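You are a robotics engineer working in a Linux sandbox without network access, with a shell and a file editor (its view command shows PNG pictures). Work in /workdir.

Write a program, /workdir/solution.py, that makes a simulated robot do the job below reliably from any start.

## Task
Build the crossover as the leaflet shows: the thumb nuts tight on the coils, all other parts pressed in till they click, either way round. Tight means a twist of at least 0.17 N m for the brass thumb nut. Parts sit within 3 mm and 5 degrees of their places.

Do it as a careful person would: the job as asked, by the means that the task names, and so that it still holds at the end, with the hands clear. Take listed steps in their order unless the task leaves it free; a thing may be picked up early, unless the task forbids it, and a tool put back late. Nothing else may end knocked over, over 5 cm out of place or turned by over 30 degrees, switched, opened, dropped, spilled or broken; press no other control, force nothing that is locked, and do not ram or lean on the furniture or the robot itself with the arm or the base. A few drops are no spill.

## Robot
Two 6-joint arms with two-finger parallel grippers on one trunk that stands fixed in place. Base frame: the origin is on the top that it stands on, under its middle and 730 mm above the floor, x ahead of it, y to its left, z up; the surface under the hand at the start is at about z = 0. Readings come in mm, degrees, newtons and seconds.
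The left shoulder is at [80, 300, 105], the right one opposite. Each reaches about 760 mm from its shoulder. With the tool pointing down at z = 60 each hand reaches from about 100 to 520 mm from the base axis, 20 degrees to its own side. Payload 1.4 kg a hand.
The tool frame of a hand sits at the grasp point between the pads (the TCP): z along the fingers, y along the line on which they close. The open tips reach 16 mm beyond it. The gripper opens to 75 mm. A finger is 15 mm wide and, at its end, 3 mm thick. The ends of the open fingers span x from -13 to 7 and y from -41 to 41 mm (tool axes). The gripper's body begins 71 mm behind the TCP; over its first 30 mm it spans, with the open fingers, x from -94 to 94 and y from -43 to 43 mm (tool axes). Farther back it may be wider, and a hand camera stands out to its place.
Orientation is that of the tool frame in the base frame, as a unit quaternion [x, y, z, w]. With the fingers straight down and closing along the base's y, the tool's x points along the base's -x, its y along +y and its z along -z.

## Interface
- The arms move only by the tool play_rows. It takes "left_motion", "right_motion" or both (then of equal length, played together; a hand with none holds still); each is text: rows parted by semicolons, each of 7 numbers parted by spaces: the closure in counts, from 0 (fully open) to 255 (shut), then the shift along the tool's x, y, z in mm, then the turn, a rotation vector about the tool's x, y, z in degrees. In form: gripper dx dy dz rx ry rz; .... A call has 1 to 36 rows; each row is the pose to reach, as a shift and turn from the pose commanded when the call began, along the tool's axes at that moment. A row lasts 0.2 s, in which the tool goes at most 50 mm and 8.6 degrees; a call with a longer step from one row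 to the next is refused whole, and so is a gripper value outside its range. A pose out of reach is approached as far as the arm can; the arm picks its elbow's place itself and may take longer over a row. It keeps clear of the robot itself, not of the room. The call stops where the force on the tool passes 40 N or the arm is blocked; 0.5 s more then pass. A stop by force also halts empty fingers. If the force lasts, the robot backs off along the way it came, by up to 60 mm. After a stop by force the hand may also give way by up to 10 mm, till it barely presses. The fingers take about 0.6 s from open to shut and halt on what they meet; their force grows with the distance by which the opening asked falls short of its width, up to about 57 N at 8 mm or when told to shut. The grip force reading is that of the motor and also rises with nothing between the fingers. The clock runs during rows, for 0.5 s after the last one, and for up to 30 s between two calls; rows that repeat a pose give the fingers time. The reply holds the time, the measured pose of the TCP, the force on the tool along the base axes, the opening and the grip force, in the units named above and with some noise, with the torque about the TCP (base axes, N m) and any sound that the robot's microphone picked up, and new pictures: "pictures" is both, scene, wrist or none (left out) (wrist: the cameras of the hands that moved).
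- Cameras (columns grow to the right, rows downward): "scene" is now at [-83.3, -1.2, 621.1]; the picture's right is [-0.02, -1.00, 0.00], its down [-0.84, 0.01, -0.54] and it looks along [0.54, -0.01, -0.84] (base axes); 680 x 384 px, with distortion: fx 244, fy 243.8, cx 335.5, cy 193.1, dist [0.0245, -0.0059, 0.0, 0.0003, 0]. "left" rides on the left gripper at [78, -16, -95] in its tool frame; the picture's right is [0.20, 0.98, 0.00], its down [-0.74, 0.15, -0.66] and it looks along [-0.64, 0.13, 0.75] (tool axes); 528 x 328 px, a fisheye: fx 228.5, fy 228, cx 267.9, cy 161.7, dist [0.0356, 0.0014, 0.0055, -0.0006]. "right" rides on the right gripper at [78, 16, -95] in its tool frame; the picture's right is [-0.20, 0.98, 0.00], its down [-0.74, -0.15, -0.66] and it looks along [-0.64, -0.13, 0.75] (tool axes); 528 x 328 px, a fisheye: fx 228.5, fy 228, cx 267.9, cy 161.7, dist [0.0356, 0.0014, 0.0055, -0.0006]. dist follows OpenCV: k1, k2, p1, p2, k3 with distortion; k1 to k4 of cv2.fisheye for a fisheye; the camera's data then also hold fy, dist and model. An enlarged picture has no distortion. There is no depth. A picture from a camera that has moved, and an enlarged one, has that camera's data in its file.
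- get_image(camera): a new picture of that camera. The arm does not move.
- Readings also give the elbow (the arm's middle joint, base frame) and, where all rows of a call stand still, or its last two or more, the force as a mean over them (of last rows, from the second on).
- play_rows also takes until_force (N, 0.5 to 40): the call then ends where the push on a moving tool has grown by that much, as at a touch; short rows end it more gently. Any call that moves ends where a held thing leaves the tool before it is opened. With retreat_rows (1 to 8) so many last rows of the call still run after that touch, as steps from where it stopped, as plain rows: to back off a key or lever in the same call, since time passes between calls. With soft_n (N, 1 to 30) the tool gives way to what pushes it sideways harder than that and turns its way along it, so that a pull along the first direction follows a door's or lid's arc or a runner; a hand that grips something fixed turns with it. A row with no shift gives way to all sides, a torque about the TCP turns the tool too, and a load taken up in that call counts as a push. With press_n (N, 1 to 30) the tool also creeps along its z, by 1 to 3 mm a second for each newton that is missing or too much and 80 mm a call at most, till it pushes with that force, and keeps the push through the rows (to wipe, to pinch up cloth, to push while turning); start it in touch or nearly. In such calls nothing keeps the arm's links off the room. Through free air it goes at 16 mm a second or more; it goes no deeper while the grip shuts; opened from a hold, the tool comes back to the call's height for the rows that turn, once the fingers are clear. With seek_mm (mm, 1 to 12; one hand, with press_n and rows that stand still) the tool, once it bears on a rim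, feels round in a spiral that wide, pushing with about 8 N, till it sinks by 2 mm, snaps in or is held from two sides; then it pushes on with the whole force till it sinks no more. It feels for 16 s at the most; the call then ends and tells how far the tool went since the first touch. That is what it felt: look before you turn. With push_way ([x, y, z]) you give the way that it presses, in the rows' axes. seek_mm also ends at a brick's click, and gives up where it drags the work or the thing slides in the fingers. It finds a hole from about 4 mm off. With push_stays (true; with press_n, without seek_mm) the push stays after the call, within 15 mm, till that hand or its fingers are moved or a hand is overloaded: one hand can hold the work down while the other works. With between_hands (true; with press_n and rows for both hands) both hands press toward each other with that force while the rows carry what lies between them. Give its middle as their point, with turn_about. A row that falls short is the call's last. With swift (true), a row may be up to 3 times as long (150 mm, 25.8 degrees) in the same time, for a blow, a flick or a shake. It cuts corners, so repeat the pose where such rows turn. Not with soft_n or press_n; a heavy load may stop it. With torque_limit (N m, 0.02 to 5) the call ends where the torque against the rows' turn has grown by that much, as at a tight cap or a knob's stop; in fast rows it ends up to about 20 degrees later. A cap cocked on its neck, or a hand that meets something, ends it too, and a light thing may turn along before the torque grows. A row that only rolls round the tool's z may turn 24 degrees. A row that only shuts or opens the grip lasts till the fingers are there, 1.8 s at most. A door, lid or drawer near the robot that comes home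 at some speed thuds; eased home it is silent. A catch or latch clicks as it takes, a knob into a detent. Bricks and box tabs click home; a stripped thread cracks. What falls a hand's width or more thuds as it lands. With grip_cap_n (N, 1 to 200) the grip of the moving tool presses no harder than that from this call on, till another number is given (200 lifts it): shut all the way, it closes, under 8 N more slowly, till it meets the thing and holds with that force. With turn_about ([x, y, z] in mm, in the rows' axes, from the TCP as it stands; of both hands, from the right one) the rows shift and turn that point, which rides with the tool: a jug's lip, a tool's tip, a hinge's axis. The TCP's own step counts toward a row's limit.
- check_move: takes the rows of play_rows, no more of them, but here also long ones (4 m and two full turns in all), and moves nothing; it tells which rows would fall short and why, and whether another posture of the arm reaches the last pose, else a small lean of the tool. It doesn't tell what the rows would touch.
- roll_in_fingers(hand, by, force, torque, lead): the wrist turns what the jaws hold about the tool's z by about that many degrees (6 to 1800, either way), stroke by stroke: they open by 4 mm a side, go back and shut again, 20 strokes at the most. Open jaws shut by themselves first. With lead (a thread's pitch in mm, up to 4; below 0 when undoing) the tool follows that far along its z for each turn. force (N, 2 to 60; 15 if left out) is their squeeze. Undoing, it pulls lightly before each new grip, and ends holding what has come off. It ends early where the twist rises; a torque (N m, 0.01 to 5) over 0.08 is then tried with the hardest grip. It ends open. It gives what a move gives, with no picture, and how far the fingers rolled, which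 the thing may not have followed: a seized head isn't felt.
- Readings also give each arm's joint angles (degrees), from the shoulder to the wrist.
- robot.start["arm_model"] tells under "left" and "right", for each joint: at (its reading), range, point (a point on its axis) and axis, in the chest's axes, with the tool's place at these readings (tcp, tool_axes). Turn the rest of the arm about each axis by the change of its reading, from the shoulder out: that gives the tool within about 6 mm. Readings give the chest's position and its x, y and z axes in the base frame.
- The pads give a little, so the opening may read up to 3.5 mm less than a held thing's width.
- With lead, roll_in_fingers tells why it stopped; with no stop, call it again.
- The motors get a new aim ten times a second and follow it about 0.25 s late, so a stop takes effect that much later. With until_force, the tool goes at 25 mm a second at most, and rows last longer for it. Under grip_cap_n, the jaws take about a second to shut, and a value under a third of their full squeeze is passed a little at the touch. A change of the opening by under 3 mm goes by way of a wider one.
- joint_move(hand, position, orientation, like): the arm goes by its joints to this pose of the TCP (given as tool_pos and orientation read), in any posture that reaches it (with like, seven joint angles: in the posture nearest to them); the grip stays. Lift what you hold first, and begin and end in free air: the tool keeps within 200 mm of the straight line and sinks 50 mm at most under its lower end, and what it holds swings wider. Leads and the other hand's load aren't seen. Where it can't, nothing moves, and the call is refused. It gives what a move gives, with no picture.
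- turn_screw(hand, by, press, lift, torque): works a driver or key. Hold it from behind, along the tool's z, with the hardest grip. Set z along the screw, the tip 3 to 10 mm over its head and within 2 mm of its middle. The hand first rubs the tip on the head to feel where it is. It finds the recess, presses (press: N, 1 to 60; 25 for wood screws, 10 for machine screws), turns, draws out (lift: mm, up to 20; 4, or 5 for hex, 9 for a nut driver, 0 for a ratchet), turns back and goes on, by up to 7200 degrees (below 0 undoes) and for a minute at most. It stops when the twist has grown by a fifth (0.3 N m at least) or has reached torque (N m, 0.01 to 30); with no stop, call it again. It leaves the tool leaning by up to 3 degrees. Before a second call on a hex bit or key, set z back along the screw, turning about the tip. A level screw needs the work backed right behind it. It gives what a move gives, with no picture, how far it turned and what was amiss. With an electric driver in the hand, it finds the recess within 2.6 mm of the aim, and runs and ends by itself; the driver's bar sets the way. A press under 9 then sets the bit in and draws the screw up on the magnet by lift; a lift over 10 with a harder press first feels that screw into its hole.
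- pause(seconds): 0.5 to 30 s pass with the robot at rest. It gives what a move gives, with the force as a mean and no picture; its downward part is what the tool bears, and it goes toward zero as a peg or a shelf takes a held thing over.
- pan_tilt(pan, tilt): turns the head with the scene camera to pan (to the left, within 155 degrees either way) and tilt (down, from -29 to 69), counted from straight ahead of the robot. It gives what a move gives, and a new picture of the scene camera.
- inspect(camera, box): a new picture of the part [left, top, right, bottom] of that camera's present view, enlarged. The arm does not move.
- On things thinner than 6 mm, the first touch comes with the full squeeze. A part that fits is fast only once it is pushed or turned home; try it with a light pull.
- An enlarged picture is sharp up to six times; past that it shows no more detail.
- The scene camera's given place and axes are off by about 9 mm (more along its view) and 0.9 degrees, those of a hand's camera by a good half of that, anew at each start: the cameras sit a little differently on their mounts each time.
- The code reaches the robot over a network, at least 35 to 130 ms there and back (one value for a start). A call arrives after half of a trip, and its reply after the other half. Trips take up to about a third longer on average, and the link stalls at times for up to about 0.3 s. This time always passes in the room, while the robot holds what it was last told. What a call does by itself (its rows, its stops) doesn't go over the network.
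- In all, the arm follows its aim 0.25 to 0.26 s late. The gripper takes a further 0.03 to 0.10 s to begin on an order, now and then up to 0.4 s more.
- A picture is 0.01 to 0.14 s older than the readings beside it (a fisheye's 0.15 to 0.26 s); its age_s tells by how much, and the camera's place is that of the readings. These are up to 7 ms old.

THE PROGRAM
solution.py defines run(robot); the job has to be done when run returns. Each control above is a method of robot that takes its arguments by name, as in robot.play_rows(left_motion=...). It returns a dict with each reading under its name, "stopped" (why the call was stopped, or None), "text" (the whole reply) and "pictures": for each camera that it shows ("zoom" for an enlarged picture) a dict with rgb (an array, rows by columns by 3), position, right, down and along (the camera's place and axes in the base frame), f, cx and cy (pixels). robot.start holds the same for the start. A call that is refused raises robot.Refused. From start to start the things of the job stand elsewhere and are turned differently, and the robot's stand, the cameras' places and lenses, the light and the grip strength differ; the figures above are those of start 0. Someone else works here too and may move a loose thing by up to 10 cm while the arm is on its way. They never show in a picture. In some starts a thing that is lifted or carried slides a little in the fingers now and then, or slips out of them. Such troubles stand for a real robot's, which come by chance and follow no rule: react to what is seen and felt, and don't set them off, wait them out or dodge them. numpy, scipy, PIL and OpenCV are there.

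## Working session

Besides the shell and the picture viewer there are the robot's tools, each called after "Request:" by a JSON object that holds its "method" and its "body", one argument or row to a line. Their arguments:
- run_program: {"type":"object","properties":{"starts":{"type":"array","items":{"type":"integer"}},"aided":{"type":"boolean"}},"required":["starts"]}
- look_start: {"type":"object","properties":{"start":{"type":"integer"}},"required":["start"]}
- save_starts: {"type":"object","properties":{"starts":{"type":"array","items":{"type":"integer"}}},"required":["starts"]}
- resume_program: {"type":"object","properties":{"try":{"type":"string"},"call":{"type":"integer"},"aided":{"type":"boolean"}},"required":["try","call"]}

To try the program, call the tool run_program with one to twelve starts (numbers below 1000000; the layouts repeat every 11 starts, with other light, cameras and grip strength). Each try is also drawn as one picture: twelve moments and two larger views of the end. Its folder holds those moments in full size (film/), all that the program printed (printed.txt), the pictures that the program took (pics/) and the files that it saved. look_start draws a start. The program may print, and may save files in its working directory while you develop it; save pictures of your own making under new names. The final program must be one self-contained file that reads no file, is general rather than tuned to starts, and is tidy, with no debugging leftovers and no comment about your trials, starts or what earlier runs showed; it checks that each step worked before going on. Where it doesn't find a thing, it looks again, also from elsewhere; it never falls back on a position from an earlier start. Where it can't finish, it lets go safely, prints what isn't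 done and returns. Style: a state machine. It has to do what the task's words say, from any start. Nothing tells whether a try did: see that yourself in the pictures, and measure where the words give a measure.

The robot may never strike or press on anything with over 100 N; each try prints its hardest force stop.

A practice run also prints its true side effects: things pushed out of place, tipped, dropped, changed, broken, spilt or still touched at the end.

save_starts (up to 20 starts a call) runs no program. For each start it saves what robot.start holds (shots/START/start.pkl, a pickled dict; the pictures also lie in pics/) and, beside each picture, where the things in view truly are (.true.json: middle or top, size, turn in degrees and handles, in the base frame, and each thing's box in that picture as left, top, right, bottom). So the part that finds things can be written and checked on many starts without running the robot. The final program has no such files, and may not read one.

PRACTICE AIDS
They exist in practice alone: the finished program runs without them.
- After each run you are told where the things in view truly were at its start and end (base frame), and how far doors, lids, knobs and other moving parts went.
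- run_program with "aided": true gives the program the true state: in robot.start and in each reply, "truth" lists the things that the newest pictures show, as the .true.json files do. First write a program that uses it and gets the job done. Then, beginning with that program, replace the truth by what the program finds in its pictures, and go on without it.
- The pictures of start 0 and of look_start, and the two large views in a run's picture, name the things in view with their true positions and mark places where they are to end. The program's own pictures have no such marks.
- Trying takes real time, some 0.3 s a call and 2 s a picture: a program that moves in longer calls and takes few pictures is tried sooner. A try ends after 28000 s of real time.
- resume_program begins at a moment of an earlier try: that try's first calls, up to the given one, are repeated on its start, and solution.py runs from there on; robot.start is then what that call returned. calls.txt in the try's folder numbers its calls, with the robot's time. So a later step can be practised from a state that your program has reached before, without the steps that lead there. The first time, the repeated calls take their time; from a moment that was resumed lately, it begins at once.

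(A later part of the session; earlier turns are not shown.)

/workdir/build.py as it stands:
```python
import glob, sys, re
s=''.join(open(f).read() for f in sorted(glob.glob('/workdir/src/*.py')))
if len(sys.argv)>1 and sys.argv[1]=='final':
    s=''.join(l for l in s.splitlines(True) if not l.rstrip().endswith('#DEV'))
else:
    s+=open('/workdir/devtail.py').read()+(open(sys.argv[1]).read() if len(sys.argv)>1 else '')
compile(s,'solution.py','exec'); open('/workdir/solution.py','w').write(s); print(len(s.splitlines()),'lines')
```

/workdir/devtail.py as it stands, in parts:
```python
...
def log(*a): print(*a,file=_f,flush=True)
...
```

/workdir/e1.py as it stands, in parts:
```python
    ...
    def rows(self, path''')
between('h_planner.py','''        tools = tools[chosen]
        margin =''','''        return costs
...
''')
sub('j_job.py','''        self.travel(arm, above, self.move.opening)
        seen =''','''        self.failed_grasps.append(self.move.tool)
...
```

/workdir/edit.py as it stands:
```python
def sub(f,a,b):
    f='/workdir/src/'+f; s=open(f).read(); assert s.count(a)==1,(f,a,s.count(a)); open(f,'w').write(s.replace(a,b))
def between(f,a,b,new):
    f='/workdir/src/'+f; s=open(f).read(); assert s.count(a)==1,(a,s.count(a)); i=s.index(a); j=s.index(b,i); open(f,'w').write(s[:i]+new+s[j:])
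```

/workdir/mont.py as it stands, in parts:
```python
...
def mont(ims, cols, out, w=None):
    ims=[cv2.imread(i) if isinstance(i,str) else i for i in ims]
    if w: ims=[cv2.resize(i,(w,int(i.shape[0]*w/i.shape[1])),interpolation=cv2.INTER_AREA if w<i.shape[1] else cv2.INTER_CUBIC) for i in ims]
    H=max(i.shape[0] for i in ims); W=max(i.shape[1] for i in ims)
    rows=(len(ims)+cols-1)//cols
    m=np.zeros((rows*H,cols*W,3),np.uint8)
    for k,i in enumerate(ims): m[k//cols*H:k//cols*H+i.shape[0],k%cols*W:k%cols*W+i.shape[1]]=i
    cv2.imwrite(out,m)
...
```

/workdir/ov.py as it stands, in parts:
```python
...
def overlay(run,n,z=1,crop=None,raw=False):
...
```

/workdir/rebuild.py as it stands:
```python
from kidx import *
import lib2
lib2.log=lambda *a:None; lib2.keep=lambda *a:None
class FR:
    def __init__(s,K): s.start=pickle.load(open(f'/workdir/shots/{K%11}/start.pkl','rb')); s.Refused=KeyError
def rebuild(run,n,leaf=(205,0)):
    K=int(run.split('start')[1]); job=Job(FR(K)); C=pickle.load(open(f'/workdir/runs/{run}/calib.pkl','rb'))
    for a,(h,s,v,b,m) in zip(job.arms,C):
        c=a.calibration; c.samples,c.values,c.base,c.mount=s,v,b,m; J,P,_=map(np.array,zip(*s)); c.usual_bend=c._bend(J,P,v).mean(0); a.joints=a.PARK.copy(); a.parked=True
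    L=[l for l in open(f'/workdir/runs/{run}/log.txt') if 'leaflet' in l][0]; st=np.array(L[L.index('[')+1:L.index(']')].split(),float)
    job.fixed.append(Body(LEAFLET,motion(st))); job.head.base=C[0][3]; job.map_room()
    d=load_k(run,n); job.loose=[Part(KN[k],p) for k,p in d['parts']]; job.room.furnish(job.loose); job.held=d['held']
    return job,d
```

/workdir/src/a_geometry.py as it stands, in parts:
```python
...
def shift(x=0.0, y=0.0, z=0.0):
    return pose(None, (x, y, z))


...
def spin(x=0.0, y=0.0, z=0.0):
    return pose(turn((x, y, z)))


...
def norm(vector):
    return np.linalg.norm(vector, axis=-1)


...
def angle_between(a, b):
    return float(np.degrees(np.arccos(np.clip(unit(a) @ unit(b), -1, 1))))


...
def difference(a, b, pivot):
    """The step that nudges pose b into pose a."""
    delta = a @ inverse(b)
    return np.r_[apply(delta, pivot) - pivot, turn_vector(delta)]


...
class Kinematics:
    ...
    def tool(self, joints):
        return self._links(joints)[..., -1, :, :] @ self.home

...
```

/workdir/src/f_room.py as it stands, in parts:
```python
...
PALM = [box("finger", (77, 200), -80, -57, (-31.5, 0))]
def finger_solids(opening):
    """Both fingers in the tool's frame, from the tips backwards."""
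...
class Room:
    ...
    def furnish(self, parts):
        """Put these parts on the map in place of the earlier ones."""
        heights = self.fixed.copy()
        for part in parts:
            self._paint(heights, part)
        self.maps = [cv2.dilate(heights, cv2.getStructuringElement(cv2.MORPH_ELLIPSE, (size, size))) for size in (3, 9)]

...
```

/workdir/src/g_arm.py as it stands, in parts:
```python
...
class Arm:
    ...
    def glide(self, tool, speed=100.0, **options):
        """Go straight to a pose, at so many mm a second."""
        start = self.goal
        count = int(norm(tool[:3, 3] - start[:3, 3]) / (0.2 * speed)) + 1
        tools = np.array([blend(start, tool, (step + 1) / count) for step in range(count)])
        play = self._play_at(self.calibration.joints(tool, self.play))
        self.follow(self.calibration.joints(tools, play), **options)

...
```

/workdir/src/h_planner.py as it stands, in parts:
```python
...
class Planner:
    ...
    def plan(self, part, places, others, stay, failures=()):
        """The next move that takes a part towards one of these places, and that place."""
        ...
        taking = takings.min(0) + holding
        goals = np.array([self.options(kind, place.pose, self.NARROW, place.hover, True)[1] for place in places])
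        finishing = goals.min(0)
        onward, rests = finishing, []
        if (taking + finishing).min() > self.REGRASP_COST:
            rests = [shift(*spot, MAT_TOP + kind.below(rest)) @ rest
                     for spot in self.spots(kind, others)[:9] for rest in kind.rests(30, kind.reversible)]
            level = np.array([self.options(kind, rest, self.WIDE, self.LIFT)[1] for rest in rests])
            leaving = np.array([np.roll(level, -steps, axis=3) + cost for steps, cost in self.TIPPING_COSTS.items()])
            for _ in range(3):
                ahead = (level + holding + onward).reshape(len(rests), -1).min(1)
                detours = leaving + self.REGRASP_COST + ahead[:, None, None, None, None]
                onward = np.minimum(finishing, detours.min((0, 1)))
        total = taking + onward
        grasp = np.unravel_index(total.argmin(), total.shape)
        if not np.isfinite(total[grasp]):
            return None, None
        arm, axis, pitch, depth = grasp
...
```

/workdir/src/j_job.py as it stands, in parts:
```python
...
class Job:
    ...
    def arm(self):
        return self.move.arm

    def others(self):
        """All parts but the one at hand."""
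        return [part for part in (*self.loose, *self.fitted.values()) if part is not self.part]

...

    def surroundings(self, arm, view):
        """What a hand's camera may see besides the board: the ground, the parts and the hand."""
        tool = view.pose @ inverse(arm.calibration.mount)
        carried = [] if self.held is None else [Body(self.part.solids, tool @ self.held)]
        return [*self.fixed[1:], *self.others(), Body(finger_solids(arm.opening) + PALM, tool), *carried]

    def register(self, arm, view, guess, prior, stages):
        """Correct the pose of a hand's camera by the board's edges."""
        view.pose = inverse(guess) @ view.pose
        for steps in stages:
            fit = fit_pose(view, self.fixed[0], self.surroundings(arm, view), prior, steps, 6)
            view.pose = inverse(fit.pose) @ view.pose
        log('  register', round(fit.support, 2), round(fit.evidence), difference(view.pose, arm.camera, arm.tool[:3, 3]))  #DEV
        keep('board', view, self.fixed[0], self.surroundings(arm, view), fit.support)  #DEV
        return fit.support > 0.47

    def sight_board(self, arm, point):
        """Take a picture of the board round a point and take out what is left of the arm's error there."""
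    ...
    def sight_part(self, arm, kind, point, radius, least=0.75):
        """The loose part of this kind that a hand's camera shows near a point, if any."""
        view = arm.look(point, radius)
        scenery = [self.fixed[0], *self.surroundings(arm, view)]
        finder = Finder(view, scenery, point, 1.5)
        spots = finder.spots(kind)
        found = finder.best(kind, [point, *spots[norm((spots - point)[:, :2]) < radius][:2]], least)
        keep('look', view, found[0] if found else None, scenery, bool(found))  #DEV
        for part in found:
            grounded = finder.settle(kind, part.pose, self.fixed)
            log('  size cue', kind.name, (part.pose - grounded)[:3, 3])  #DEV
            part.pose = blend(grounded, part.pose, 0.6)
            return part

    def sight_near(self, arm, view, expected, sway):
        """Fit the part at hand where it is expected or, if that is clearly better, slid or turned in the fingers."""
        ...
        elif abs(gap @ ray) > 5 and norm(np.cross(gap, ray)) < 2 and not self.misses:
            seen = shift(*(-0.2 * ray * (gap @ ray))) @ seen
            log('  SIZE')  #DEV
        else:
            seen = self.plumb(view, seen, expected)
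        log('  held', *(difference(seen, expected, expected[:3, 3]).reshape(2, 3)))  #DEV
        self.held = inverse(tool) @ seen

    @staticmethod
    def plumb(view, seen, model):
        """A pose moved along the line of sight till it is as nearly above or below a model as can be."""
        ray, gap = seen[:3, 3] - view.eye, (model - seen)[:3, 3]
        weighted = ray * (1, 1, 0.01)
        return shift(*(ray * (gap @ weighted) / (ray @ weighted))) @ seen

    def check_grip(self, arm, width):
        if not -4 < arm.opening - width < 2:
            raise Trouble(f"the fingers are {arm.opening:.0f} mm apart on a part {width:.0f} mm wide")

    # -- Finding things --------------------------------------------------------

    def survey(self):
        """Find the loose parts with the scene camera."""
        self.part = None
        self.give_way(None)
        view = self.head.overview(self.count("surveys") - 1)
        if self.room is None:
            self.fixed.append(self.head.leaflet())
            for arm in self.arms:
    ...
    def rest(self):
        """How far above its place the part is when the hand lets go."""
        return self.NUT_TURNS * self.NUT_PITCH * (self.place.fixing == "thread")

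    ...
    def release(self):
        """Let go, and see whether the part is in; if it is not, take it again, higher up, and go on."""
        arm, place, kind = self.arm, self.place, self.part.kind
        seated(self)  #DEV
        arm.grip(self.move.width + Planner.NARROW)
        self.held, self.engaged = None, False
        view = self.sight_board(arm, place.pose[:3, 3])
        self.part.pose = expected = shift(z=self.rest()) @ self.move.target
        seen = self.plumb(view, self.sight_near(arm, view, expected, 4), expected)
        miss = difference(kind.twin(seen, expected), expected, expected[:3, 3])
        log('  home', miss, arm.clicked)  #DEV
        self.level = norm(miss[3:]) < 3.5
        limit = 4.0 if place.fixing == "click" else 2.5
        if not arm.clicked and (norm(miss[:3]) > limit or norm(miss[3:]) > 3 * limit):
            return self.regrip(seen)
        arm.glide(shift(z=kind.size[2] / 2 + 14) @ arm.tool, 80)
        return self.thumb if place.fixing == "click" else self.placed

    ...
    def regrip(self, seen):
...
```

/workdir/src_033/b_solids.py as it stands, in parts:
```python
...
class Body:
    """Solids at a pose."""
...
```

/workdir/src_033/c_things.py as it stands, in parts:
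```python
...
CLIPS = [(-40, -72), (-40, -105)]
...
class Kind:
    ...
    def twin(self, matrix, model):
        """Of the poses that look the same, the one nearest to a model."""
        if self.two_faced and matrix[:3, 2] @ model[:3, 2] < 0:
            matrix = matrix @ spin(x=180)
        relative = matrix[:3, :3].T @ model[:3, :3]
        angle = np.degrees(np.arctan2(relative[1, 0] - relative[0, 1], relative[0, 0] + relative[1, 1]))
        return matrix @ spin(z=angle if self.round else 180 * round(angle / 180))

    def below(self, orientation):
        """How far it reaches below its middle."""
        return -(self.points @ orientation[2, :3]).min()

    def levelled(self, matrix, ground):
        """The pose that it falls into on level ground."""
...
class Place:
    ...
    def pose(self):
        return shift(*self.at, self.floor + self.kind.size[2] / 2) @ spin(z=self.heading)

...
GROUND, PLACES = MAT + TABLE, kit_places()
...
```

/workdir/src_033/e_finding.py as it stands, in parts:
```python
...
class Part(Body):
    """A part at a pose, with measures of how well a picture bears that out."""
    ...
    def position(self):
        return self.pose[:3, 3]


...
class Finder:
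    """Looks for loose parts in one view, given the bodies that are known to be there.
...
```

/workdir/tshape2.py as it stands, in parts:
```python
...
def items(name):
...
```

View /workdir/v/m.png

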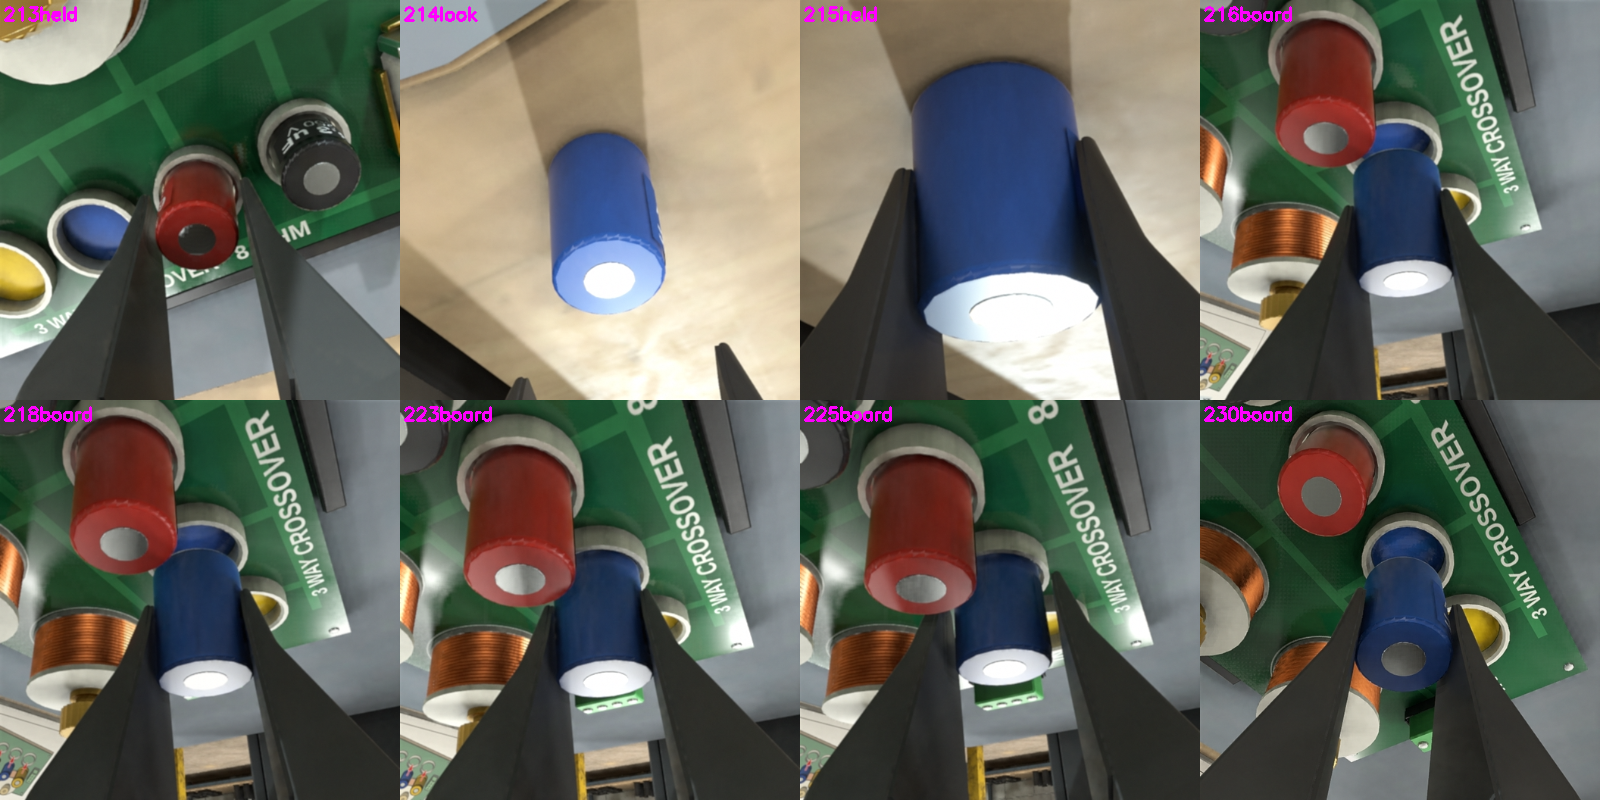

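```bash
cd /workdir && export OMP_NUM_THREADS=1 && cat ov.py && python - <<'EOF'
from kidx import *
ims=[]
for n in (216,225):
    im=overlay('033_start39',n,1.5); print(im.shape); ims.append(cv2.resize(im,(800,800)))
mont(ims,2,'/workdir/v/m.png')
EOF
sed -n '/^def edge_points/,$p' src/d_vision.py | head -5; grep -n "^def \|^class \|    def " src/d_vision.py
```

```text
from lib2 import *
import sys, pickle
KN={k.name:k for k in KINDS}
def load_k(run,n):
    d=pickle.load(open(f'/workdir/runs/{run}/k{n:03d}.pkl','rb')); im=cv2.imread(f'/workdir/runs/{run}/k{n:03d}_raw.png')
    v=View(dict(rgb=im[:,:,::-1],f=d['f'],cx=d['middle'][0],cy=d['middle'][1]),d['pose']); d['view']=v
    act=[a for a in d['arms'] if not a[3]]; a=act[-1] if act else d['arms'][0]; d['arm']=a
    d['tool']=v.pose@inverse(a[1]); d['fing']=Body(finger_solids(a[2]),d['tool'])
    d['P']=[Body(KN[n].solids,p) for n,p in d['parts']]
    d['fixed']=[Body(BOARD,np.eye(4)),Body(GROUND,np.eye(4))]
    d['B']=Body(KN[d['kind']].solids,d['body']) if d['tag'] in('held','look') and d['kind'] and d['body'] is not None else None
    if d['tag']=='board' and d['held'] is not None: d['B']=Body(KN[d['kind']].solids,d['tool']@d['held'])
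    return d
def overlay(run,n,z=1,crop=None,raw=False):
    d=load_k(run,n); v=d['view']; B=[d['B']] if d['B'] else []
    if raw: im=cv2.resize(np.ascontiguousarray(v.rgb[:,:,::-1]),None,fx=z,fy=z,interpolation=cv2.INTER_CUBIC)
    else:
        im=draw(v,d['fixed'][0],[d['fixed'][1],d['fing'],*B,*d['P']],5,z=z,col=(0,255,255))
        im=draw(v,d['fing'],[*d['fixed'],*B,*d['P']],4,im=im,z=z,col=(0,0,255))
        if B: im=draw(v,B[0],[*d['fixed'],d['fing'],*d['P']],3,im=im,z=z)
    if crop and B:
        c=v.project(B[0].pose[:3,3])*z; r=crop*v.scale(B[0].pose[:3,3])*z
        im=cv2.getRectSubPix(im,(int(2*r),int(2*r)),(float(round(c[0]))+.5*(1-int(2*r)%2),float(round(c[1]))+.5*(1-int(2*r)%2)))
    cv2.putText(im,f"{n} {d['tag']}",(3,14),0,.5,(255,255,255),1)
    return im
if __name__=='__main__':
    run=sys.argv[1]; cols=int(sys.argv[2]); z=float(sys.argv[3]); crop=float(sys.argv[4])
    ims=[overlay(run,int(n.rstrip('r')),z,crop,n.endswith('r')) for n in sys.argv[5:]]
    print([i.shape for i in ims]); mont(ims,cols,'/workdir/v/m.png')
(792, 792, 3)
(792, 792, 3)
7:def camera_pose(picture):
12:def pixel_grid(low, high, step):
16:def mosaic(tiles):
33:class View:
36:    def __init__(self, picture, camera, light=0.0):
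47:    def eye(self):
50:    def project(self, points):
54:    def rays(self, pixels):
58:    def scale(self, point):
62:    def slide(self, matrix, pixels, level):
67:    def inside(self, pixels, border=2):
70:    def sample(self, pixels, blur):
77:    def overexposed(self, pixels):
81:    def colours_of(self, materials, pixels):
89:    def glare(self, pixels):
95:    def light_on_mat(self, bodies):
104:class Edges:
114:def visible_edges(view, body, others, spacing):
150:def edge_strength(change, edges):
159:def edge_profiles(view, edges, step, count=12):
166:def best_shift(view, edges, reach, step):
178:def information(shift_spread, turn_spread, axes=np.eye(3), about=np.zeros(3)):
186:class Fit:
192:def fit_pose(view, body, others, prior, steps, spacing=5.0, expected=None):
230:def fit_part(view, kind, start, others, prior, steps, spacing):
237:def search_pose(view, guesses, solids, others, reach, step, spacing=9.0):
```

View /workdir/v/m.png

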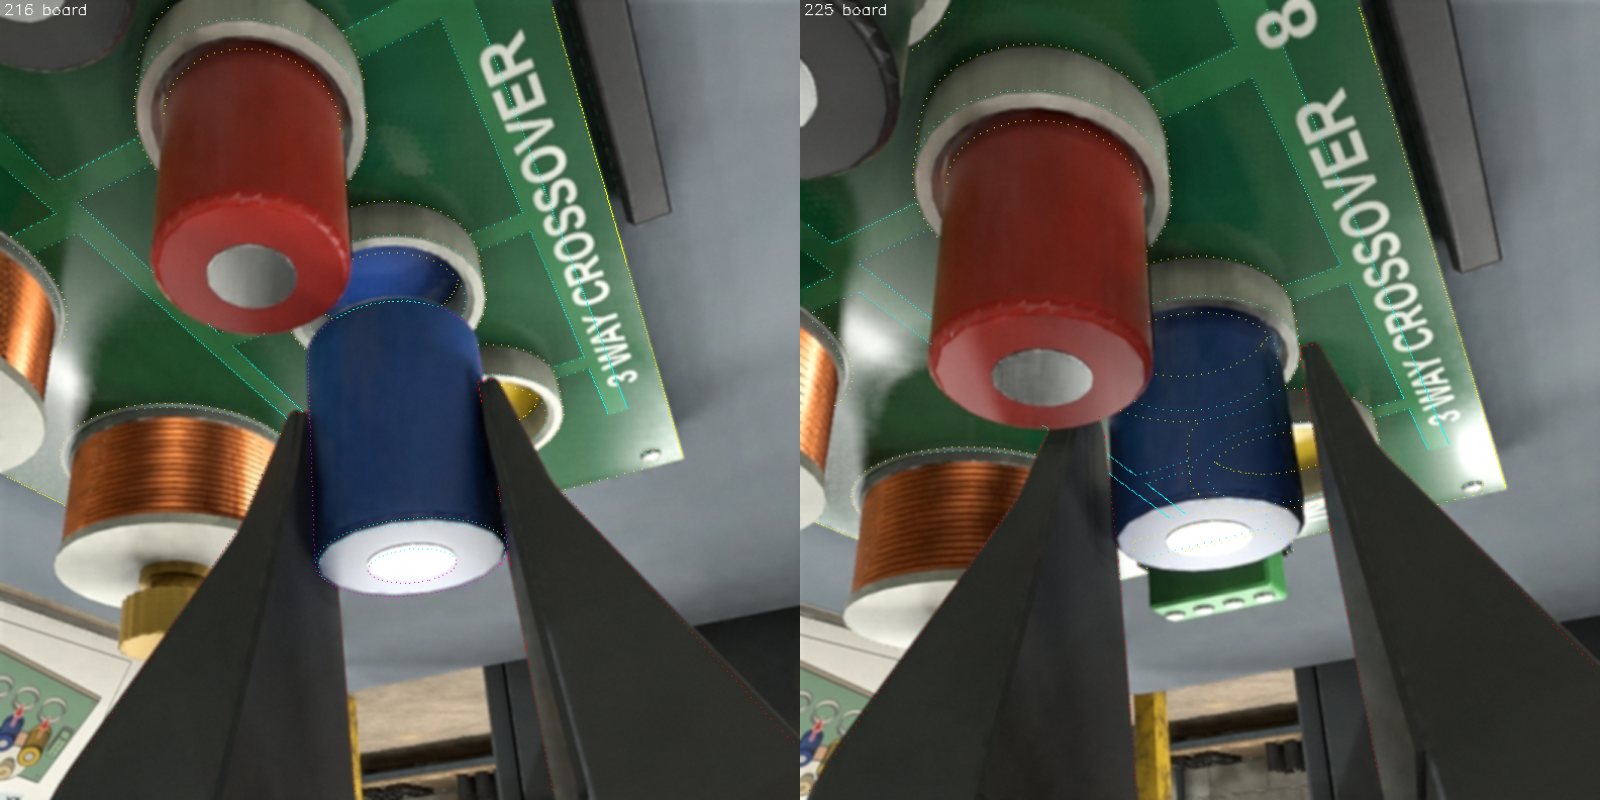

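```bash
cd /workdir && export OMP_NUM_THREADS=1 && cat > e2.py <<'EOF'
from edit import *
between('j_job.py','''    def surroundings(self, arm, view):''','''    def register(self''','''    @staticmethod
    def hand_in(arm, view):
        return Body(finger_solids(arm.opening) + PALM, view.pose @ inverse(arm.calibration.mount))

    def surroundings(self, arm, view):
        """What a hand's camera may see besides the board: the ground, the hand and the parts."""
        hand = self.hand_in(arm, view)
        bodies = [*self.fixed[1:], hand, *self.others()]
        if self.part:
            bodies.append(self.part if self.held is None else Body(self.part.solids, hand.pose @ self.held))
        return bodies

''')
sub('j_job.py','''        scenery = [self.fixed[0], *self.surroundings(arm, view)]
        finder = Finder(view, scenery, point, 1.5)''','''        scenery = [*self.fixed, self.hand_in(arm, view), *self.others()]
        finder = Finder(view, scenery, point, 1.5)''')
between('j_job.py','''        self.held, self.engaged = None, False
        view = self.sight_board(arm, place.pose[:3, 3])''','''        arm.glide(shift(z=kind.size[2] / 2 + 14) @ arm.tool, 80)''','''        self.held, self.engaged = None, False
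        self.part.pose = expected = shift(z=self.rest()) @ self.move.target
        if not (arm.clicked and place.fixing == "click"):
            view = self.sight_board(arm, place.pose[:3, 3])
            seen = self.plumb(view, self.sight_near(arm, view, expected, 4), expected)
            miss = difference(kind.twin(seen, expected), expected, expected[:3, 3])
            log('  home', miss)  #DEV
            self.level = norm(miss[3:]) < 3.5
            limit = 4.0 if place.fixing == "click" else 2.5
            if norm(miss[:3]) > limit or norm(miss[3:]) > 3 * limit:
                return self.regrip(seen)
''')
EOF
python e2.py; sed -n '/def release/,/def thumb/p' src/j_job.py; grep -n "class Part" -A22 src/c_things.py; grep -n "class Body" -A16 src/b_solids.py; sed -n '/^class Kind/,/^KINDS/p' src/c_things.py
```

```text
    def release(self):
        """Let go, and see whether the part is in; if it is not, take it again, higher up, and go on."""
        arm, place, kind = self.arm, self.place, self.part.kind
        seated(self)  #DEV
        arm.grip(self.move.width + Planner.NARROW)
        self.held, self.engaged = None, False
        self.part.pose = expected = shift(z=self.rest()) @ self.move.target
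        if not (arm.clicked and place.fixing == "click"):
            view = self.sight_board(arm, place.pose[:3, 3])
            seen = self.plumb(view, self.sight_near(arm, view, expected, 4), expected)
            miss = difference(kind.twin(seen, expected), expected, expected[:3, 3])
            log('  home', miss)  #DEV
            self.level = norm(miss[3:]) < 3.5
            limit = 4.0 if place.fixing == "click" else 2.5
            if norm(miss[:3]) > limit or norm(miss[3:]) > 3 * limit:
                return self.regrip(seen)
        arm.glide(shift(z=kind.size[2] / 2 + 14) @ arm.tool, 80)
        return self.thumb if place.fixing == "click" else self.placed

    def thumb(self):
101:class Body:
102-    """Solids at a pose."""
103-    solids: list
104-    pose: np.ndarray
105-
106-    def distance(self, points):
107-        local = apply(inverse(self.pose), points)
108-        return np.min([solid.distance(local) for solid in self.solids], axis=0)
109-
110-
111-def cast(bodies, eye, rays):
112-    """What each ray meets first: depth, body number, material number and normal."""
113-    depth = np.full(len(rays), np.inf)
114-    owner, material = np.full((2, len(rays)), -1)
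115-    normal = np.zeros((len(rays), 3))
116-    for number, body in enumerate(bodies):
117-        local_eye, local_rays = apply(inverse(body.pose), eye), rays @ body.pose[:3, :3]
class Kind:
    """A kind of part; handle is the height at which it is held.

    A two-faced part looks the same upside down, and a reversible one may also go in that way.
    """
    name: str
    size: tuple
    solids: list
    two_faced: bool = False
    reversible: bool = False
    handle: float = 0.0

    def __post_init__(self):
        self.round = self.size[0] == self.size[1]
        self.spins = np.array([spin(z=angle) for angle in range(0, 360, 15 if self.round else 180)])
        self.symmetries = np.concatenate([self.spins, self.spins @ spin(x=180)][:1 + self.reversible])
        self.points = np.vstack([solid.points for solid in self.solids])
        self.bound = norm(self.points).max()
        self.colours = sorted({MATERIALS.index(solid.material) for solid in self.solids
                               if solid.material not in ("steel", "bore")})

    def rests(self, step, either_way):
        """The orientations in which it can lie on level ground; either_way takes top and bottom as the same."""
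        bases = [(np.eye(4), True), (spin(x=90), False)]
        bases += [] if either_way else [(spin(x=180), True)]
        bases += [] if self.round else [(spin(y=90), False)]
        for base, axis_up in bases:
            period = step if axis_up and self.round else 180 if axis_up or either_way else 360
            for angle in range(0, period, step):
                yield spin(z=angle) @ base

    def tilt(self, orientation):
        """How far from upright it looks."""
        tilt = angle_between(orientation[:3, 2], Z)
        return min(tilt, 180 - tilt) if self.two_faced else tilt

    def twin(self, matrix, model):
        """Of the poses that look the same, the one nearest to a model."""
        if self.two_faced and matrix[:3, 2] @ model[:3, 2] < 0:
            matrix = matrix @ spin(x=180)
        relative = matrix[:3, :3].T @ model[:3, :3]
        angle = np.degrees(np.arctan2(relative[1, 0] - relative[0, 1], relative[0, 0] + relative[1, 1]))
        return matrix @ spin(z=angle if self.round else 180 * round(angle / 180))

    def below(self, orientation):
        """How far it reaches below its middle."""
        return -(self.points @ orientation[2, :3]).min()

    def levelled(self, matrix, ground):
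        """The pose that it falls into on level ground."""
        axes = np.vstack([matrix[:3, :3].T, -matrix[:3, :3].T])
        up = axes[axes[:, 2].argmax()]
        if self.round and abs(matrix[2, 2]) < 0.7:
            up = unit(Z - matrix[2, 2] * matrix[:3, 2])
        rotation = align(up, Z) @ matrix[:3, :3]
        return pose(rotation, (*matrix[:2, 3], ground + self.below(rotation)))


@dataclass(eq=False)
class Place:
    """Where a part is to end, and how far it slides in to get there."""
    kind: Kind
    at: tuple
    floor: float
    depth: float
    fixing: str
    heading: float = 0.0

    @property
    def pose(self):
        return shift(*self.at, self.floor + self.kind.size[2] / 2) @ spin(z=self.heading)

    @property
    def hover(self):
        """How far above its place a part is carried."""
        return self.depth + 14

    @property
    def push(self):
        """The force in newtons with which a part may land on the rim without turning in the fingers."""
        return min(160 / self.kind.size[0], 7) if self.fixing == "click" else 1.5


def kit_places():
    """The places in the leaflet's order."""
    nut = Kind("thumb nut", (25, 25, 19), nut_solids(), handle=4.0)
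    resistor = Kind("resistor", (48, 12, 17), resistor_solids(), two_faced=True)
    terminal = Kind("terminal block", (36, 16, 20), terminal_solids())
    fuse = Kind("fuse", (28, 10, 22), fuse_solids())
    places = []
    for name, (radius, height) in COILS.items():
        coil = Kind(name, (2 * radius, 2 * radius, height), coil_solids(radius, height), two_faced=True, reversible=True)
        places.append(Place(coil, STUDS[name], 0, height + STUD_END, "loose"))
    places += [Place(nut, STUDS[name], height, STUD_END, "thread") for name, (_, height) in COILS.items()]
    places += [Place(resistor, at, 0, WALL_HEIGHT, "click") for at in CLIPS]
    places += [Place(terminal, at, 0, WALL_HEIGHT, "click") for at in TERMINALS]
    places += [Place(fuse, FUSE_HOLDER, 0, WALL_HEIGHT, "click", 90)]
    for colour, (radius, height) in reversed(CANS.items()):
        can = Kind(f"{colour} capacitor", (2 * radius, 2 * radius, height), can_solids(colour, radius, height))
        places.append(Place(can, RINGS[colour], 0, RING_HEIGHT, "click"))
    return places


def ground_level(point):
    """Height of the board, the mat or the table under a point."""
    for size, level in ((BOARD_SIZE, BOARD_TOP), (MAT_SIZE, MAT_TOP)):
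        if (np.abs(point[:2]) < np.array(size) / 2).all():
            return level
    return TABLE_TOP


def uphill(point, radius):
    """The way towards a step in the ground near a point; zero if there is none."""
    ways = [turn((0, 0, angle)) @ X for angle in range(0, 360, 30)]
    rise = sum(ground_level(point + radius * way) * way for way in ways)
    return unit(rise) if norm(rise) > 1 else np.zeros(3)


BOARD, MAT, TABLE, LEAFLET = board_solids(), mat_solids(), table_solids(), leaflet_solids()
GROUND, PLACES = MAT + TABLE, kit_places()
KINDS = list(dict.fromkeys(place.kind for place in PLACES))
```

```bash
cd /workdir && export OMP_NUM_THREADS=1 && cat > e3.py <<'EOF'
from edit import *
sub('h_planner.py','''            leaving = np.array([np.roll(level, -steps, axis=3) + cost for steps, cost in self.TIPPING_COSTS.items()])
''','''            slender = np.reshape([kind.below(rest) > 1.2 * kind.size[1] for rest in rests], (-1, 1, 1, 1, 1))
            leaving = np.array([np.roll(level, -steps, axis=3) + cost * (1 + 3 * slender)
                                for steps, cost in self.TIPPING_COSTS.items()])
''')
EOF
python e3.py; cat > tflip.py <<'EOF'
from rebuild import *
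job,d=rebuild('033_start39',int(sys.argv[1]))
k=KN['resistor']; print([(p.kind.name,p.position.round()) for p in job.loose])
for at in CLIPS:
    others=[p for p in job.loose if norm(p.position[:2]-at)>10]
    part=Part(k,shift(*at,8.5)@spin(x=180)); job.room.furnish(others); places=[p for p in PLACES if p.kind is k and p.at==at]
    for i in range(5):
        m,place=job.planner.plan(part,places,others,0.3)
        print(m.arm.hand,m.width,'take tilt',round(angle_between(m.tool[:3,2],-Z)),'cost',round(m.cost,1),m.final,m.target[:3,3].round(),'off level',round(angle_between(k.levelled(m.target,0)[2,:3],m.target[2,:3]),1),'z',m.target[2,:3].round(1))
        if m.final: break
        part.pose=k.levelled(m.target,MAT_TOP)
EOF
grep -n "plan resistor \[ -40" -B3 runs/033_start39/log.txt | grep -o "#[0-9]*" | head -3; python tflip.py 110
```

```text
[('yellow capacitor', array([  87., -320.,   11.])), ('blue capacitor', array([ 213., -329.,   -2.])), ('red capacitor', array([   2., -253.,    6.])), ('black capacitor', array([ -89., -313.,    4.])), ('terminal block', array([ -61., -399.,  -14.])), ('terminal block', array([-217., -284.,  -12.])), ('fuse', array([-160., -305.,   -0.])), ('large coil', array([40., 85., 15.])), ('medium coil', array([40.,  8., 13.])), ('small coil', array([ 40., -60.,  11.])), ('thumb nut', array([40., 85., 40.])), ('thumb nut', array([40.,  8., 36.])), ('thumb nut', array([ 40., -60.,  32.])), ('resistor', array([-40., -72.,   8.]))]
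left 12 take tilt 38 cost 29.7 False [-126.  100.   13.] off level 0.0 z [-1. -0.  0.]
left 12 take tilt 30 cost 14.8 False [-126.  100.    3.] off level 15.0 z [-0.3 -0.   1. ]
left 12 take tilt 0 cost 1.7 True [-40. -72.   8.] off level 0.0 z [0. 0. 1.]
left 12 take tilt 38 cost 29.6 False [-126.  100.   13.] off level 0.0 z [-1. -0.  0.]
left 12 take tilt 30 cost 15.1 False [-126.  100.    3.] off level 15.0 z [-0.3 -0.   1. ]
left 12 take tilt 7 cost 1.9 True [ -40. -105.    8.] off level 0.0 z [0. 0. 1.]
```

```bash
cd /workdir && cat cfg.py && python build.py cfg.py && rm -rf src_035 && cp -r src src_035
```

```text
VERBOSE=False; SEATED=False
2433 lines
```

Request:
{"method": "run_program", "body": {
  "starts": [200,201,202,203]
}}

```text
start 200: the program ran to its end; ended at 1258 s after 687 calls; force stops 0; side effects: none; picture: runs/035_start200/film.png
truly, at the start (base frame, mm): large copper coil middle [550.0, 341.0, 21.0], turned -116.0 degrees; medium copper coil middle [177.0, 306.0, 20.0], turned -87.0 degrees; small copper coil middle [251.0, 285.0, 22.0], turned 77.0 degrees; brass thumb nut middle [418.0, 255.0, 21.0], turned -33.0 degrees; brass thumb nut middle [414.0, 306.0, 21.0], turned 92.0 degrees; brass thumb nut middle [240.0, 425.0, 21.0], turned -162.0 degrees; ceramic resistor middle [316.0, -269.0, 20.0], turned 33.0 degrees; ceramic resistor middle [158.0, -103.0, 9.0], turned -93.0 degrees; green terminal block middle [162.0, 73.0, 10.0], turned 9.0 degrees; green terminal block middle [232.0, -82.0, 21.0], turned 165.0 degrees; orange blade fuse middle [471.0, 11.0, 22.0], turned 154.0 degrees; yellow can capacitor middle [486.0, -115.0, 34.0], turned 131.0 degrees; blue can capacitor middle [331.0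, -203.0, 31.0], turned 18.0 degrees; red can capacitor middle [433.0, -126.0, 29.0], turned 77.0 degrees; black can capacitor middle [289.0, -341.0, 15.0], turned 101.0 degrees; circuit board middle [357.0, 65.0, 38.0], turned -90.0 degrees
truly, at the end (base frame, mm): large copper coil middle [398.0, 151.0, 37.0], turned -41.0 degrees; medium copper coil middle [397.0, 74.0, 35.0], turned 78.0 degrees; small copper coil middle [397.0, 6.0, 33.0], turned 107.0 degrees; brass thumb nut middle [398.0, 151.0, 61.0], turned -61.0 degrees; brass thumb nut middle [398.0, 74.0, 57.0], turned -61.0 degrees; brass thumb nut middle [398.0, 6.0, 53.0], turned -176.0 degrees; ceramic resistor middle [317.0, -39.0, 31.0], turned 90.0 degrees; ceramic resistor middle [318.0, -6.0, 31.0], turned -90.0 degrees; green terminal block middle [358.0, 205.0, 32.0], turned 90.0 degrees; green terminal block middle [357.0, -73.0, 32.0], turned 90.0 degrees; orange blade fuse middle [405.0, -46.0, 33.0], turned 90.0 degrees; yellow can capacitor middle [321.0, 161.0, 45.0], turned 176.0 degrees; blue can capacitor middle [321.0, 113.0, 42.0], turned -12.0 degrees; red can capacitor middle [321.0, 69.0, 40.0], turned 151.0 degrees; black can capacitor middle [321.0, 30.0, 37.0], turned 102.0 degrees; circuit board middle [358.0, 66.0, 38.0], turned -90.0 degrees
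truly, parts that move: flight case left latch turns from 0 (shut) to 70 (open) degrees: 0 at the start, 0 to 0 on the way, 0 at the end; cable reeler crank turns from 0 (shut) to 360 (open) degrees: 0 at the start, 0 to 0 on the way, 0 at the end
Fitted: the large coil at (40, 85).
Fitted: the medium coil at (40, 8).
Fitted: the small coil at (40, -60).
Fitted: the thumb nut at (40, 85).
Fitted: the thumb nut at (40, 8).
release: the thumb nut does not show where it should
Fitted: the thumb nut at (40, -60).
Fitted: the resistor at (-40, -72).
Fitted: the resistor at (-40, -105).
Fitted: the terminal block at (0, -139).
Fitted: the terminal block at (0, 139).
Fitted: the fuse at (48, -112).
Fitted: the black capacitor at (-37, -36).
Fitted: the red capacitor at (-37, 3).
Fitted: the blue capacitor at (-37, 47).
Fitted: the yellow capacitor at (-37, 95).

start 201: the program ran to its end; ended at 1103 s after 638 calls; force stops 0; side effects: none; picture: runs/035_start201/film.png
truly, at the start (base frame, mm): large copper coil middle [503.0, 400.0, 26.0], turned 0.0 degrees; medium copper coil middle [208.0, 365.0, 24.0], turned -57.0 degrees; small copper coil middle [454.0, 326.0, 22.0], turned -177.0 degrees; brass thumb nut middle [472.0, 41.0, 21.0], turned -143.0 degrees; brass thumb nut middle [503.0, 270.0, 21.0], turned 113.0 degrees; brass thumb nut middle [471.0, 163.0, 21.0], turned -111.0 degrees; ceramic resistor middle [373.0, -201.0, 20.0], turned -118.0 degrees; ceramic resistor middle [254.0, -299.0, 20.0], turned 12.0 degrees; green terminal block middle [208.0, -11.0, 21.0], turned -85.0 degrees; green terminal block middle [220.0, -128.0, 21.0], turned -171.0 degrees; orange blade fuse middle [406.0, -151.0, 22.0], turned -3.0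 degrees; yellow can capacitor middle [234.0, 51.0, 34.0], turned 1.0 degrees; blue can capacitor middle [501.0, -108.0, 31.0], turned -15.0 degrees; red can capacitor middle [553.0, -221.0, 18.0], turned 149.0 degrees; black can capacitor middle [510.0, -235.0, 26.0], turned 86.0 degrees; circuit board middle [357.0, 65.0, 38.0], turned -90.0 degrees
truly, at the end (base frame, mm): large copper coil middle [399.0, 151.0, 37.0], turned -30.0 degrees; medium copper coil middle [398.0, 74.0, 35.0], turned -162.0 degrees; small copper coil middle [397.0, 6.0, 33.0], turned 153.0 degrees; brass thumb nut middle [398.0, 6.0, 53.0], turned -169.0 degrees; brass thumb nut middle [398.0, 74.0, 57.0], turned 50.0 degrees; brass thumb nut middle [398.0, 151.0, 61.0], turned -152.0 degrees; ceramic resistor middle [318.0, -6.0, 31.0], turned -90.0 degrees; ceramic resistor middle [318.0, -39.0, 31.0], turned -90.0 degrees; green terminal block middle [358.0, 205.0, 32.0], turned 90.0 degrees; green terminal block middle [358.0, -73.0, 32.0], turned 90.0 degrees; orange blade fuse middle [406.0, -46.0, 33.0], turned 90.0 degrees; yellow can capacitor middle [321.0, 161.0, 45.0], turned 1.0 degrees; blue can capacitor middle [321.0, 113.0, 42.0], turned 45.0 degrees; red can capacitor middle [321.0, 69.0, 40.0], turned -165.0 degrees; black can capacitor middle [321.0, 30.0, 37.0], turned 146.0 degrees; circuit board middle [358.0, 66.0, 38.0], turned -90.0 degrees
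truly, parts that move: flight case left latch turns from 0 (shut) to 70 (open) degrees: 0 at the start, 0 to 0 on the way, 0 at the end; cable reeler crank turns from 0 (shut) to 360 (open) degrees: 0 at the start, 0 to 0 on the way, 0 at the end
Fitted: the large coil at (40, 85).
Fitted: the medium coil at (40, 8).
Fitted: the small coil at (40, -60).
Fitted: the thumb nut at (40, 85).
Fitted: the thumb nut at (40, 8).
Fitted: the thumb nut at (40, -60).
Fitted: the resistor at (-40, -105).
Fitted: the resistor at (-40, -72).
Fitted: the terminal block at (0, -139).
Fitted: the terminal block at (0, 139).
Fitted: the fuse at (48, -112).
Fitted: the black capacitor at (-37, -36).
Fitted: the red capacitor at (-37, 3).
Fitted: the blue capacitor at (-37, 47).
Fitted: the yellow capacitor at (-37, 95).

start 202: the program ran to its end; ended at 1171 s after 634 calls; force stops 0; side effects: none; picture: runs/035_start202/film.png
truly, at the start (base frame, mm): large copper coil middle [309.0, 326.0, 26.0], turned 67.0 degrees; medium copper coil middle [532.0, 392.0, 21.0], turned -99.0 degrees; small copper coil middle [208.0, 314.0, 22.0], turned -154.0 degrees; brass thumb nut middle [487.0, 22.0, 21.0], turned 139.0 degrees; brass thumb nut middle [467.0, 318.0, 21.0], turned -134.0 degrees; brass thumb nut middle [325.0, 430.0, 21.0], turned 63.0 degrees; ceramic resistor middle [496.0, -270.0, 20.0], turned -138.0 degrees; ceramic resistor middle [249.0, 19.0, 20.0], turned 12.0 degrees; green terminal block middle [287.0, -277.0, 21.0], turned 124.0 degrees; green terminal block middle [169.0, -11.0, 10.0], turned -135.0 degrees; orange blade fuse middle [480.0, -37.0, 22.0], turned -140.0 degrees; yellow can capacitor middle [552.0, -277.0, 23.0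], turned 121.0 degrees; blue can capacitor middle [375.0, -210.0, 31.0], turned -81.0 degrees; red can capacitor middle [171.0, -245.0, 18.0], turned 62.0 degrees; black can capacitor middle [496.0, -84.0, 26.0], turned 164.0 degrees; circuit board middle [357.0, 65.0, 38.0], turned -90.0 degrees
truly, at the end (base frame, mm): large copper coil middle [398.0, 151.0, 37.0], turned 67.0 degrees; medium copper coil middle [398.0, 74.0, 35.0], turned -54.0 degrees; small copper coil middle [398.0, 6.0, 33.0], turned -139.0 degrees; brass thumb nut middle [398.0, 74.0, 57.0], turned 125.0 degrees; brass thumb nut middle [398.0, 151.0, 61.0], turned -160.0 degrees; brass thumb nut middle [398.0, 6.0, 53.0], turned -55.0 degrees; ceramic resistor middle [318.0, -39.0, 31.0], turned -90.0 degrees; ceramic resistor middle [318.0, -6.0, 31.0], turned 90.0 degrees; green terminal block middle [358.0, -73.0, 32.0], turned 90.0 degrees; green terminal block middle [358.0, 205.0, 32.0], turned -90.0 degrees; orange blade fuse middle [406.0, -46.0, 33.0], turned -89.0 degrees; yellow can capacitor middle [321.0, 161.0, 44.0], turned 31.0 degrees; blue can capacitor middle [321.0, 113.0, 42.0], turned -66.0 degrees; red can capacitor middle [321.0, 69.0, 40.0], turned -133.0 degrees; black can capacitor middle [321.0, 30.0, 37.0], turned 164.0 degrees; circuit board middle [358.0, 66.0, 38.0], turned -90.0 degrees
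truly, parts that move: flight case left latch turns from 0 (shut) to 70 (open) degrees: 0 at the start, 0 to 0 on the way, 0 at the end; cable reeler crank turns from 0 (shut) to 360 (open) degrees: 0 at the start, 0 to 0 on the way, 0 at the end
Fitted: the large coil at (40, 85).
Fitted: the medium coil at (40, 8).
Fitted: the small coil at (40, -60).
Fitted: the thumb nut at (40, 85).
Fitted: the thumb nut at (40, 8).
Fitted: the thumb nut at (40, -60).
Fitted: the resistor at (-40, -72).
Fitted: the resistor at (-40, -105).
Fitted: the terminal block at (0, -139).
Fitted: the terminal block at (0, 139).
Fitted: the fuse at (48, -112).
Fitted: the black capacitor at (-37, -36).
Fitted: the red capacitor at (-37, 3).
Fitted: the blue capacitor at (-37, 47).
Fitted: the yellow capacitor at (-37, 95).

start 203: the program ran to its end; ended at 1078 s after 612 calls; force stops 0; side effects: none; picture: runs/035_start203/film.png
truly, at the start (base frame, mm): large copper coil middle [330.0, 287.0, 26.0], turned 97.0 degrees; medium copper coil middle [210.0, 68.0, 24.0], turned -145.0 degrees; small copper coil middle [460.0, 372.0, 22.0], turned 145.0 degrees; brass thumb nut middle [167.0, 218.0, 10.0], turned 86.0 degrees; brass thumb nut middle [233.0, 169.0, 21.0], turned -144.0 degrees; brass thumb nut middle [198.0, 347.0, 21.0], turned 29.0 degrees; ceramic resistor middle [509.0, -81.0, 20.0], turned -179.0 degrees; ceramic resistor middle [393.0, -151.0, 20.0], turned 14.0 degrees; green terminal block middle [174.0, 139.0, 16.0], turned -71.0 degrees; green terminal block middle [260.0, -297.0, 21.0], turned 36.0 degrees; orange blade fuse middle [447.0, -233.0, 22.0], turned 162.0 degrees; yellow can capacitor middle [327.0, -193.0, 34.0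], turned -134.0 degrees; blue can capacitor middle [490.0, -226.0, 31.0], turned -95.0 degrees; red can capacitor middle [465.0, 23.0, 29.0], turned 110.0 degrees; black can capacitor middle [178.0, -119.0, 15.0], turned -108.0 degrees; circuit board middle [357.0, 65.0, 38.0], turned -90.0 degrees
truly, at the end (base frame, mm): large copper coil middle [398.0, 151.0, 37.0], turned 127.0 degrees; medium copper coil middle [397.0, 74.0, 35.0], turned -100.0 degrees; small copper coil middle [397.0, 6.0, 33.0], turned 85.0 degrees; brass thumb nut middle [398.0, 5.0, 53.0], turned 126.0 degrees; brass thumb nut middle [398.0, 150.0, 61.0], turned -129.0 degrees; brass thumb nut middle [398.0, 73.0, 57.0], turned -80.0 degrees; ceramic resistor middle [317.0, -40.0, 31.0], turned -90.0 degrees; ceramic resistor middle [318.0, -7.0, 31.0], turned -90.0 degrees; green terminal block middle [358.0, 204.0, 32.0], turned 90.0 degrees; green terminal block middle [357.0, -74.0, 32.0], turned 90.0 degrees; orange blade fuse middle [405.0, -47.0, 33.0], turned -90.0 degrees; yellow can capacitor middle [321.0, 160.0, 44.0], turned -134.0 degrees; blue can capacitor middle [321.0, 112.0, 42.0], turned 85.0 degrees; red can capacitor middle [321.0, 68.0, 40.0], turned -11.0 degrees; black can capacitor middle [321.0, 29.0, 37.0], turned -154.0 degrees; cable reeler crank middle [306.0, 680.0, 312.0], turned to 0.0 degrees (shut 0.0, open 360.0)
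truly, parts that move: flight case left latch turns from 0 (shut) to 70 (open) degrees: 0 at the start, 0 to 0 on the way, 0 at the end; cable reeler crank turns from 0 (shut) to 360 (open) degrees: 0 at the start, 0 to 0 on the way, 0 at the end
Fitted: the large coil at (40, 85).
Fitted: the medium coil at (40, 8).
Fitted: the small coil at (40, -60).
Fitted: the thumb nut at (40, 85).
Fitted: the thumb nut at (40, 8).
Fitted: the thumb nut at (40, -60).
Fitted: the resistor at (-40, -72).
Fitted: the resistor at (-40, -105).
Fitted: the terminal block at (0, -139).
Fitted: the terminal block at (0, 139).
Fitted: the fuse at (48, -112).
Fitted: the black capacitor at (-37, -36).
Fitted: the red capacitor at (-37, 3).
Fitted: the blue capacitor at (-37, 47).
Fitted: the yellow capacitor at (-37, 95).
```

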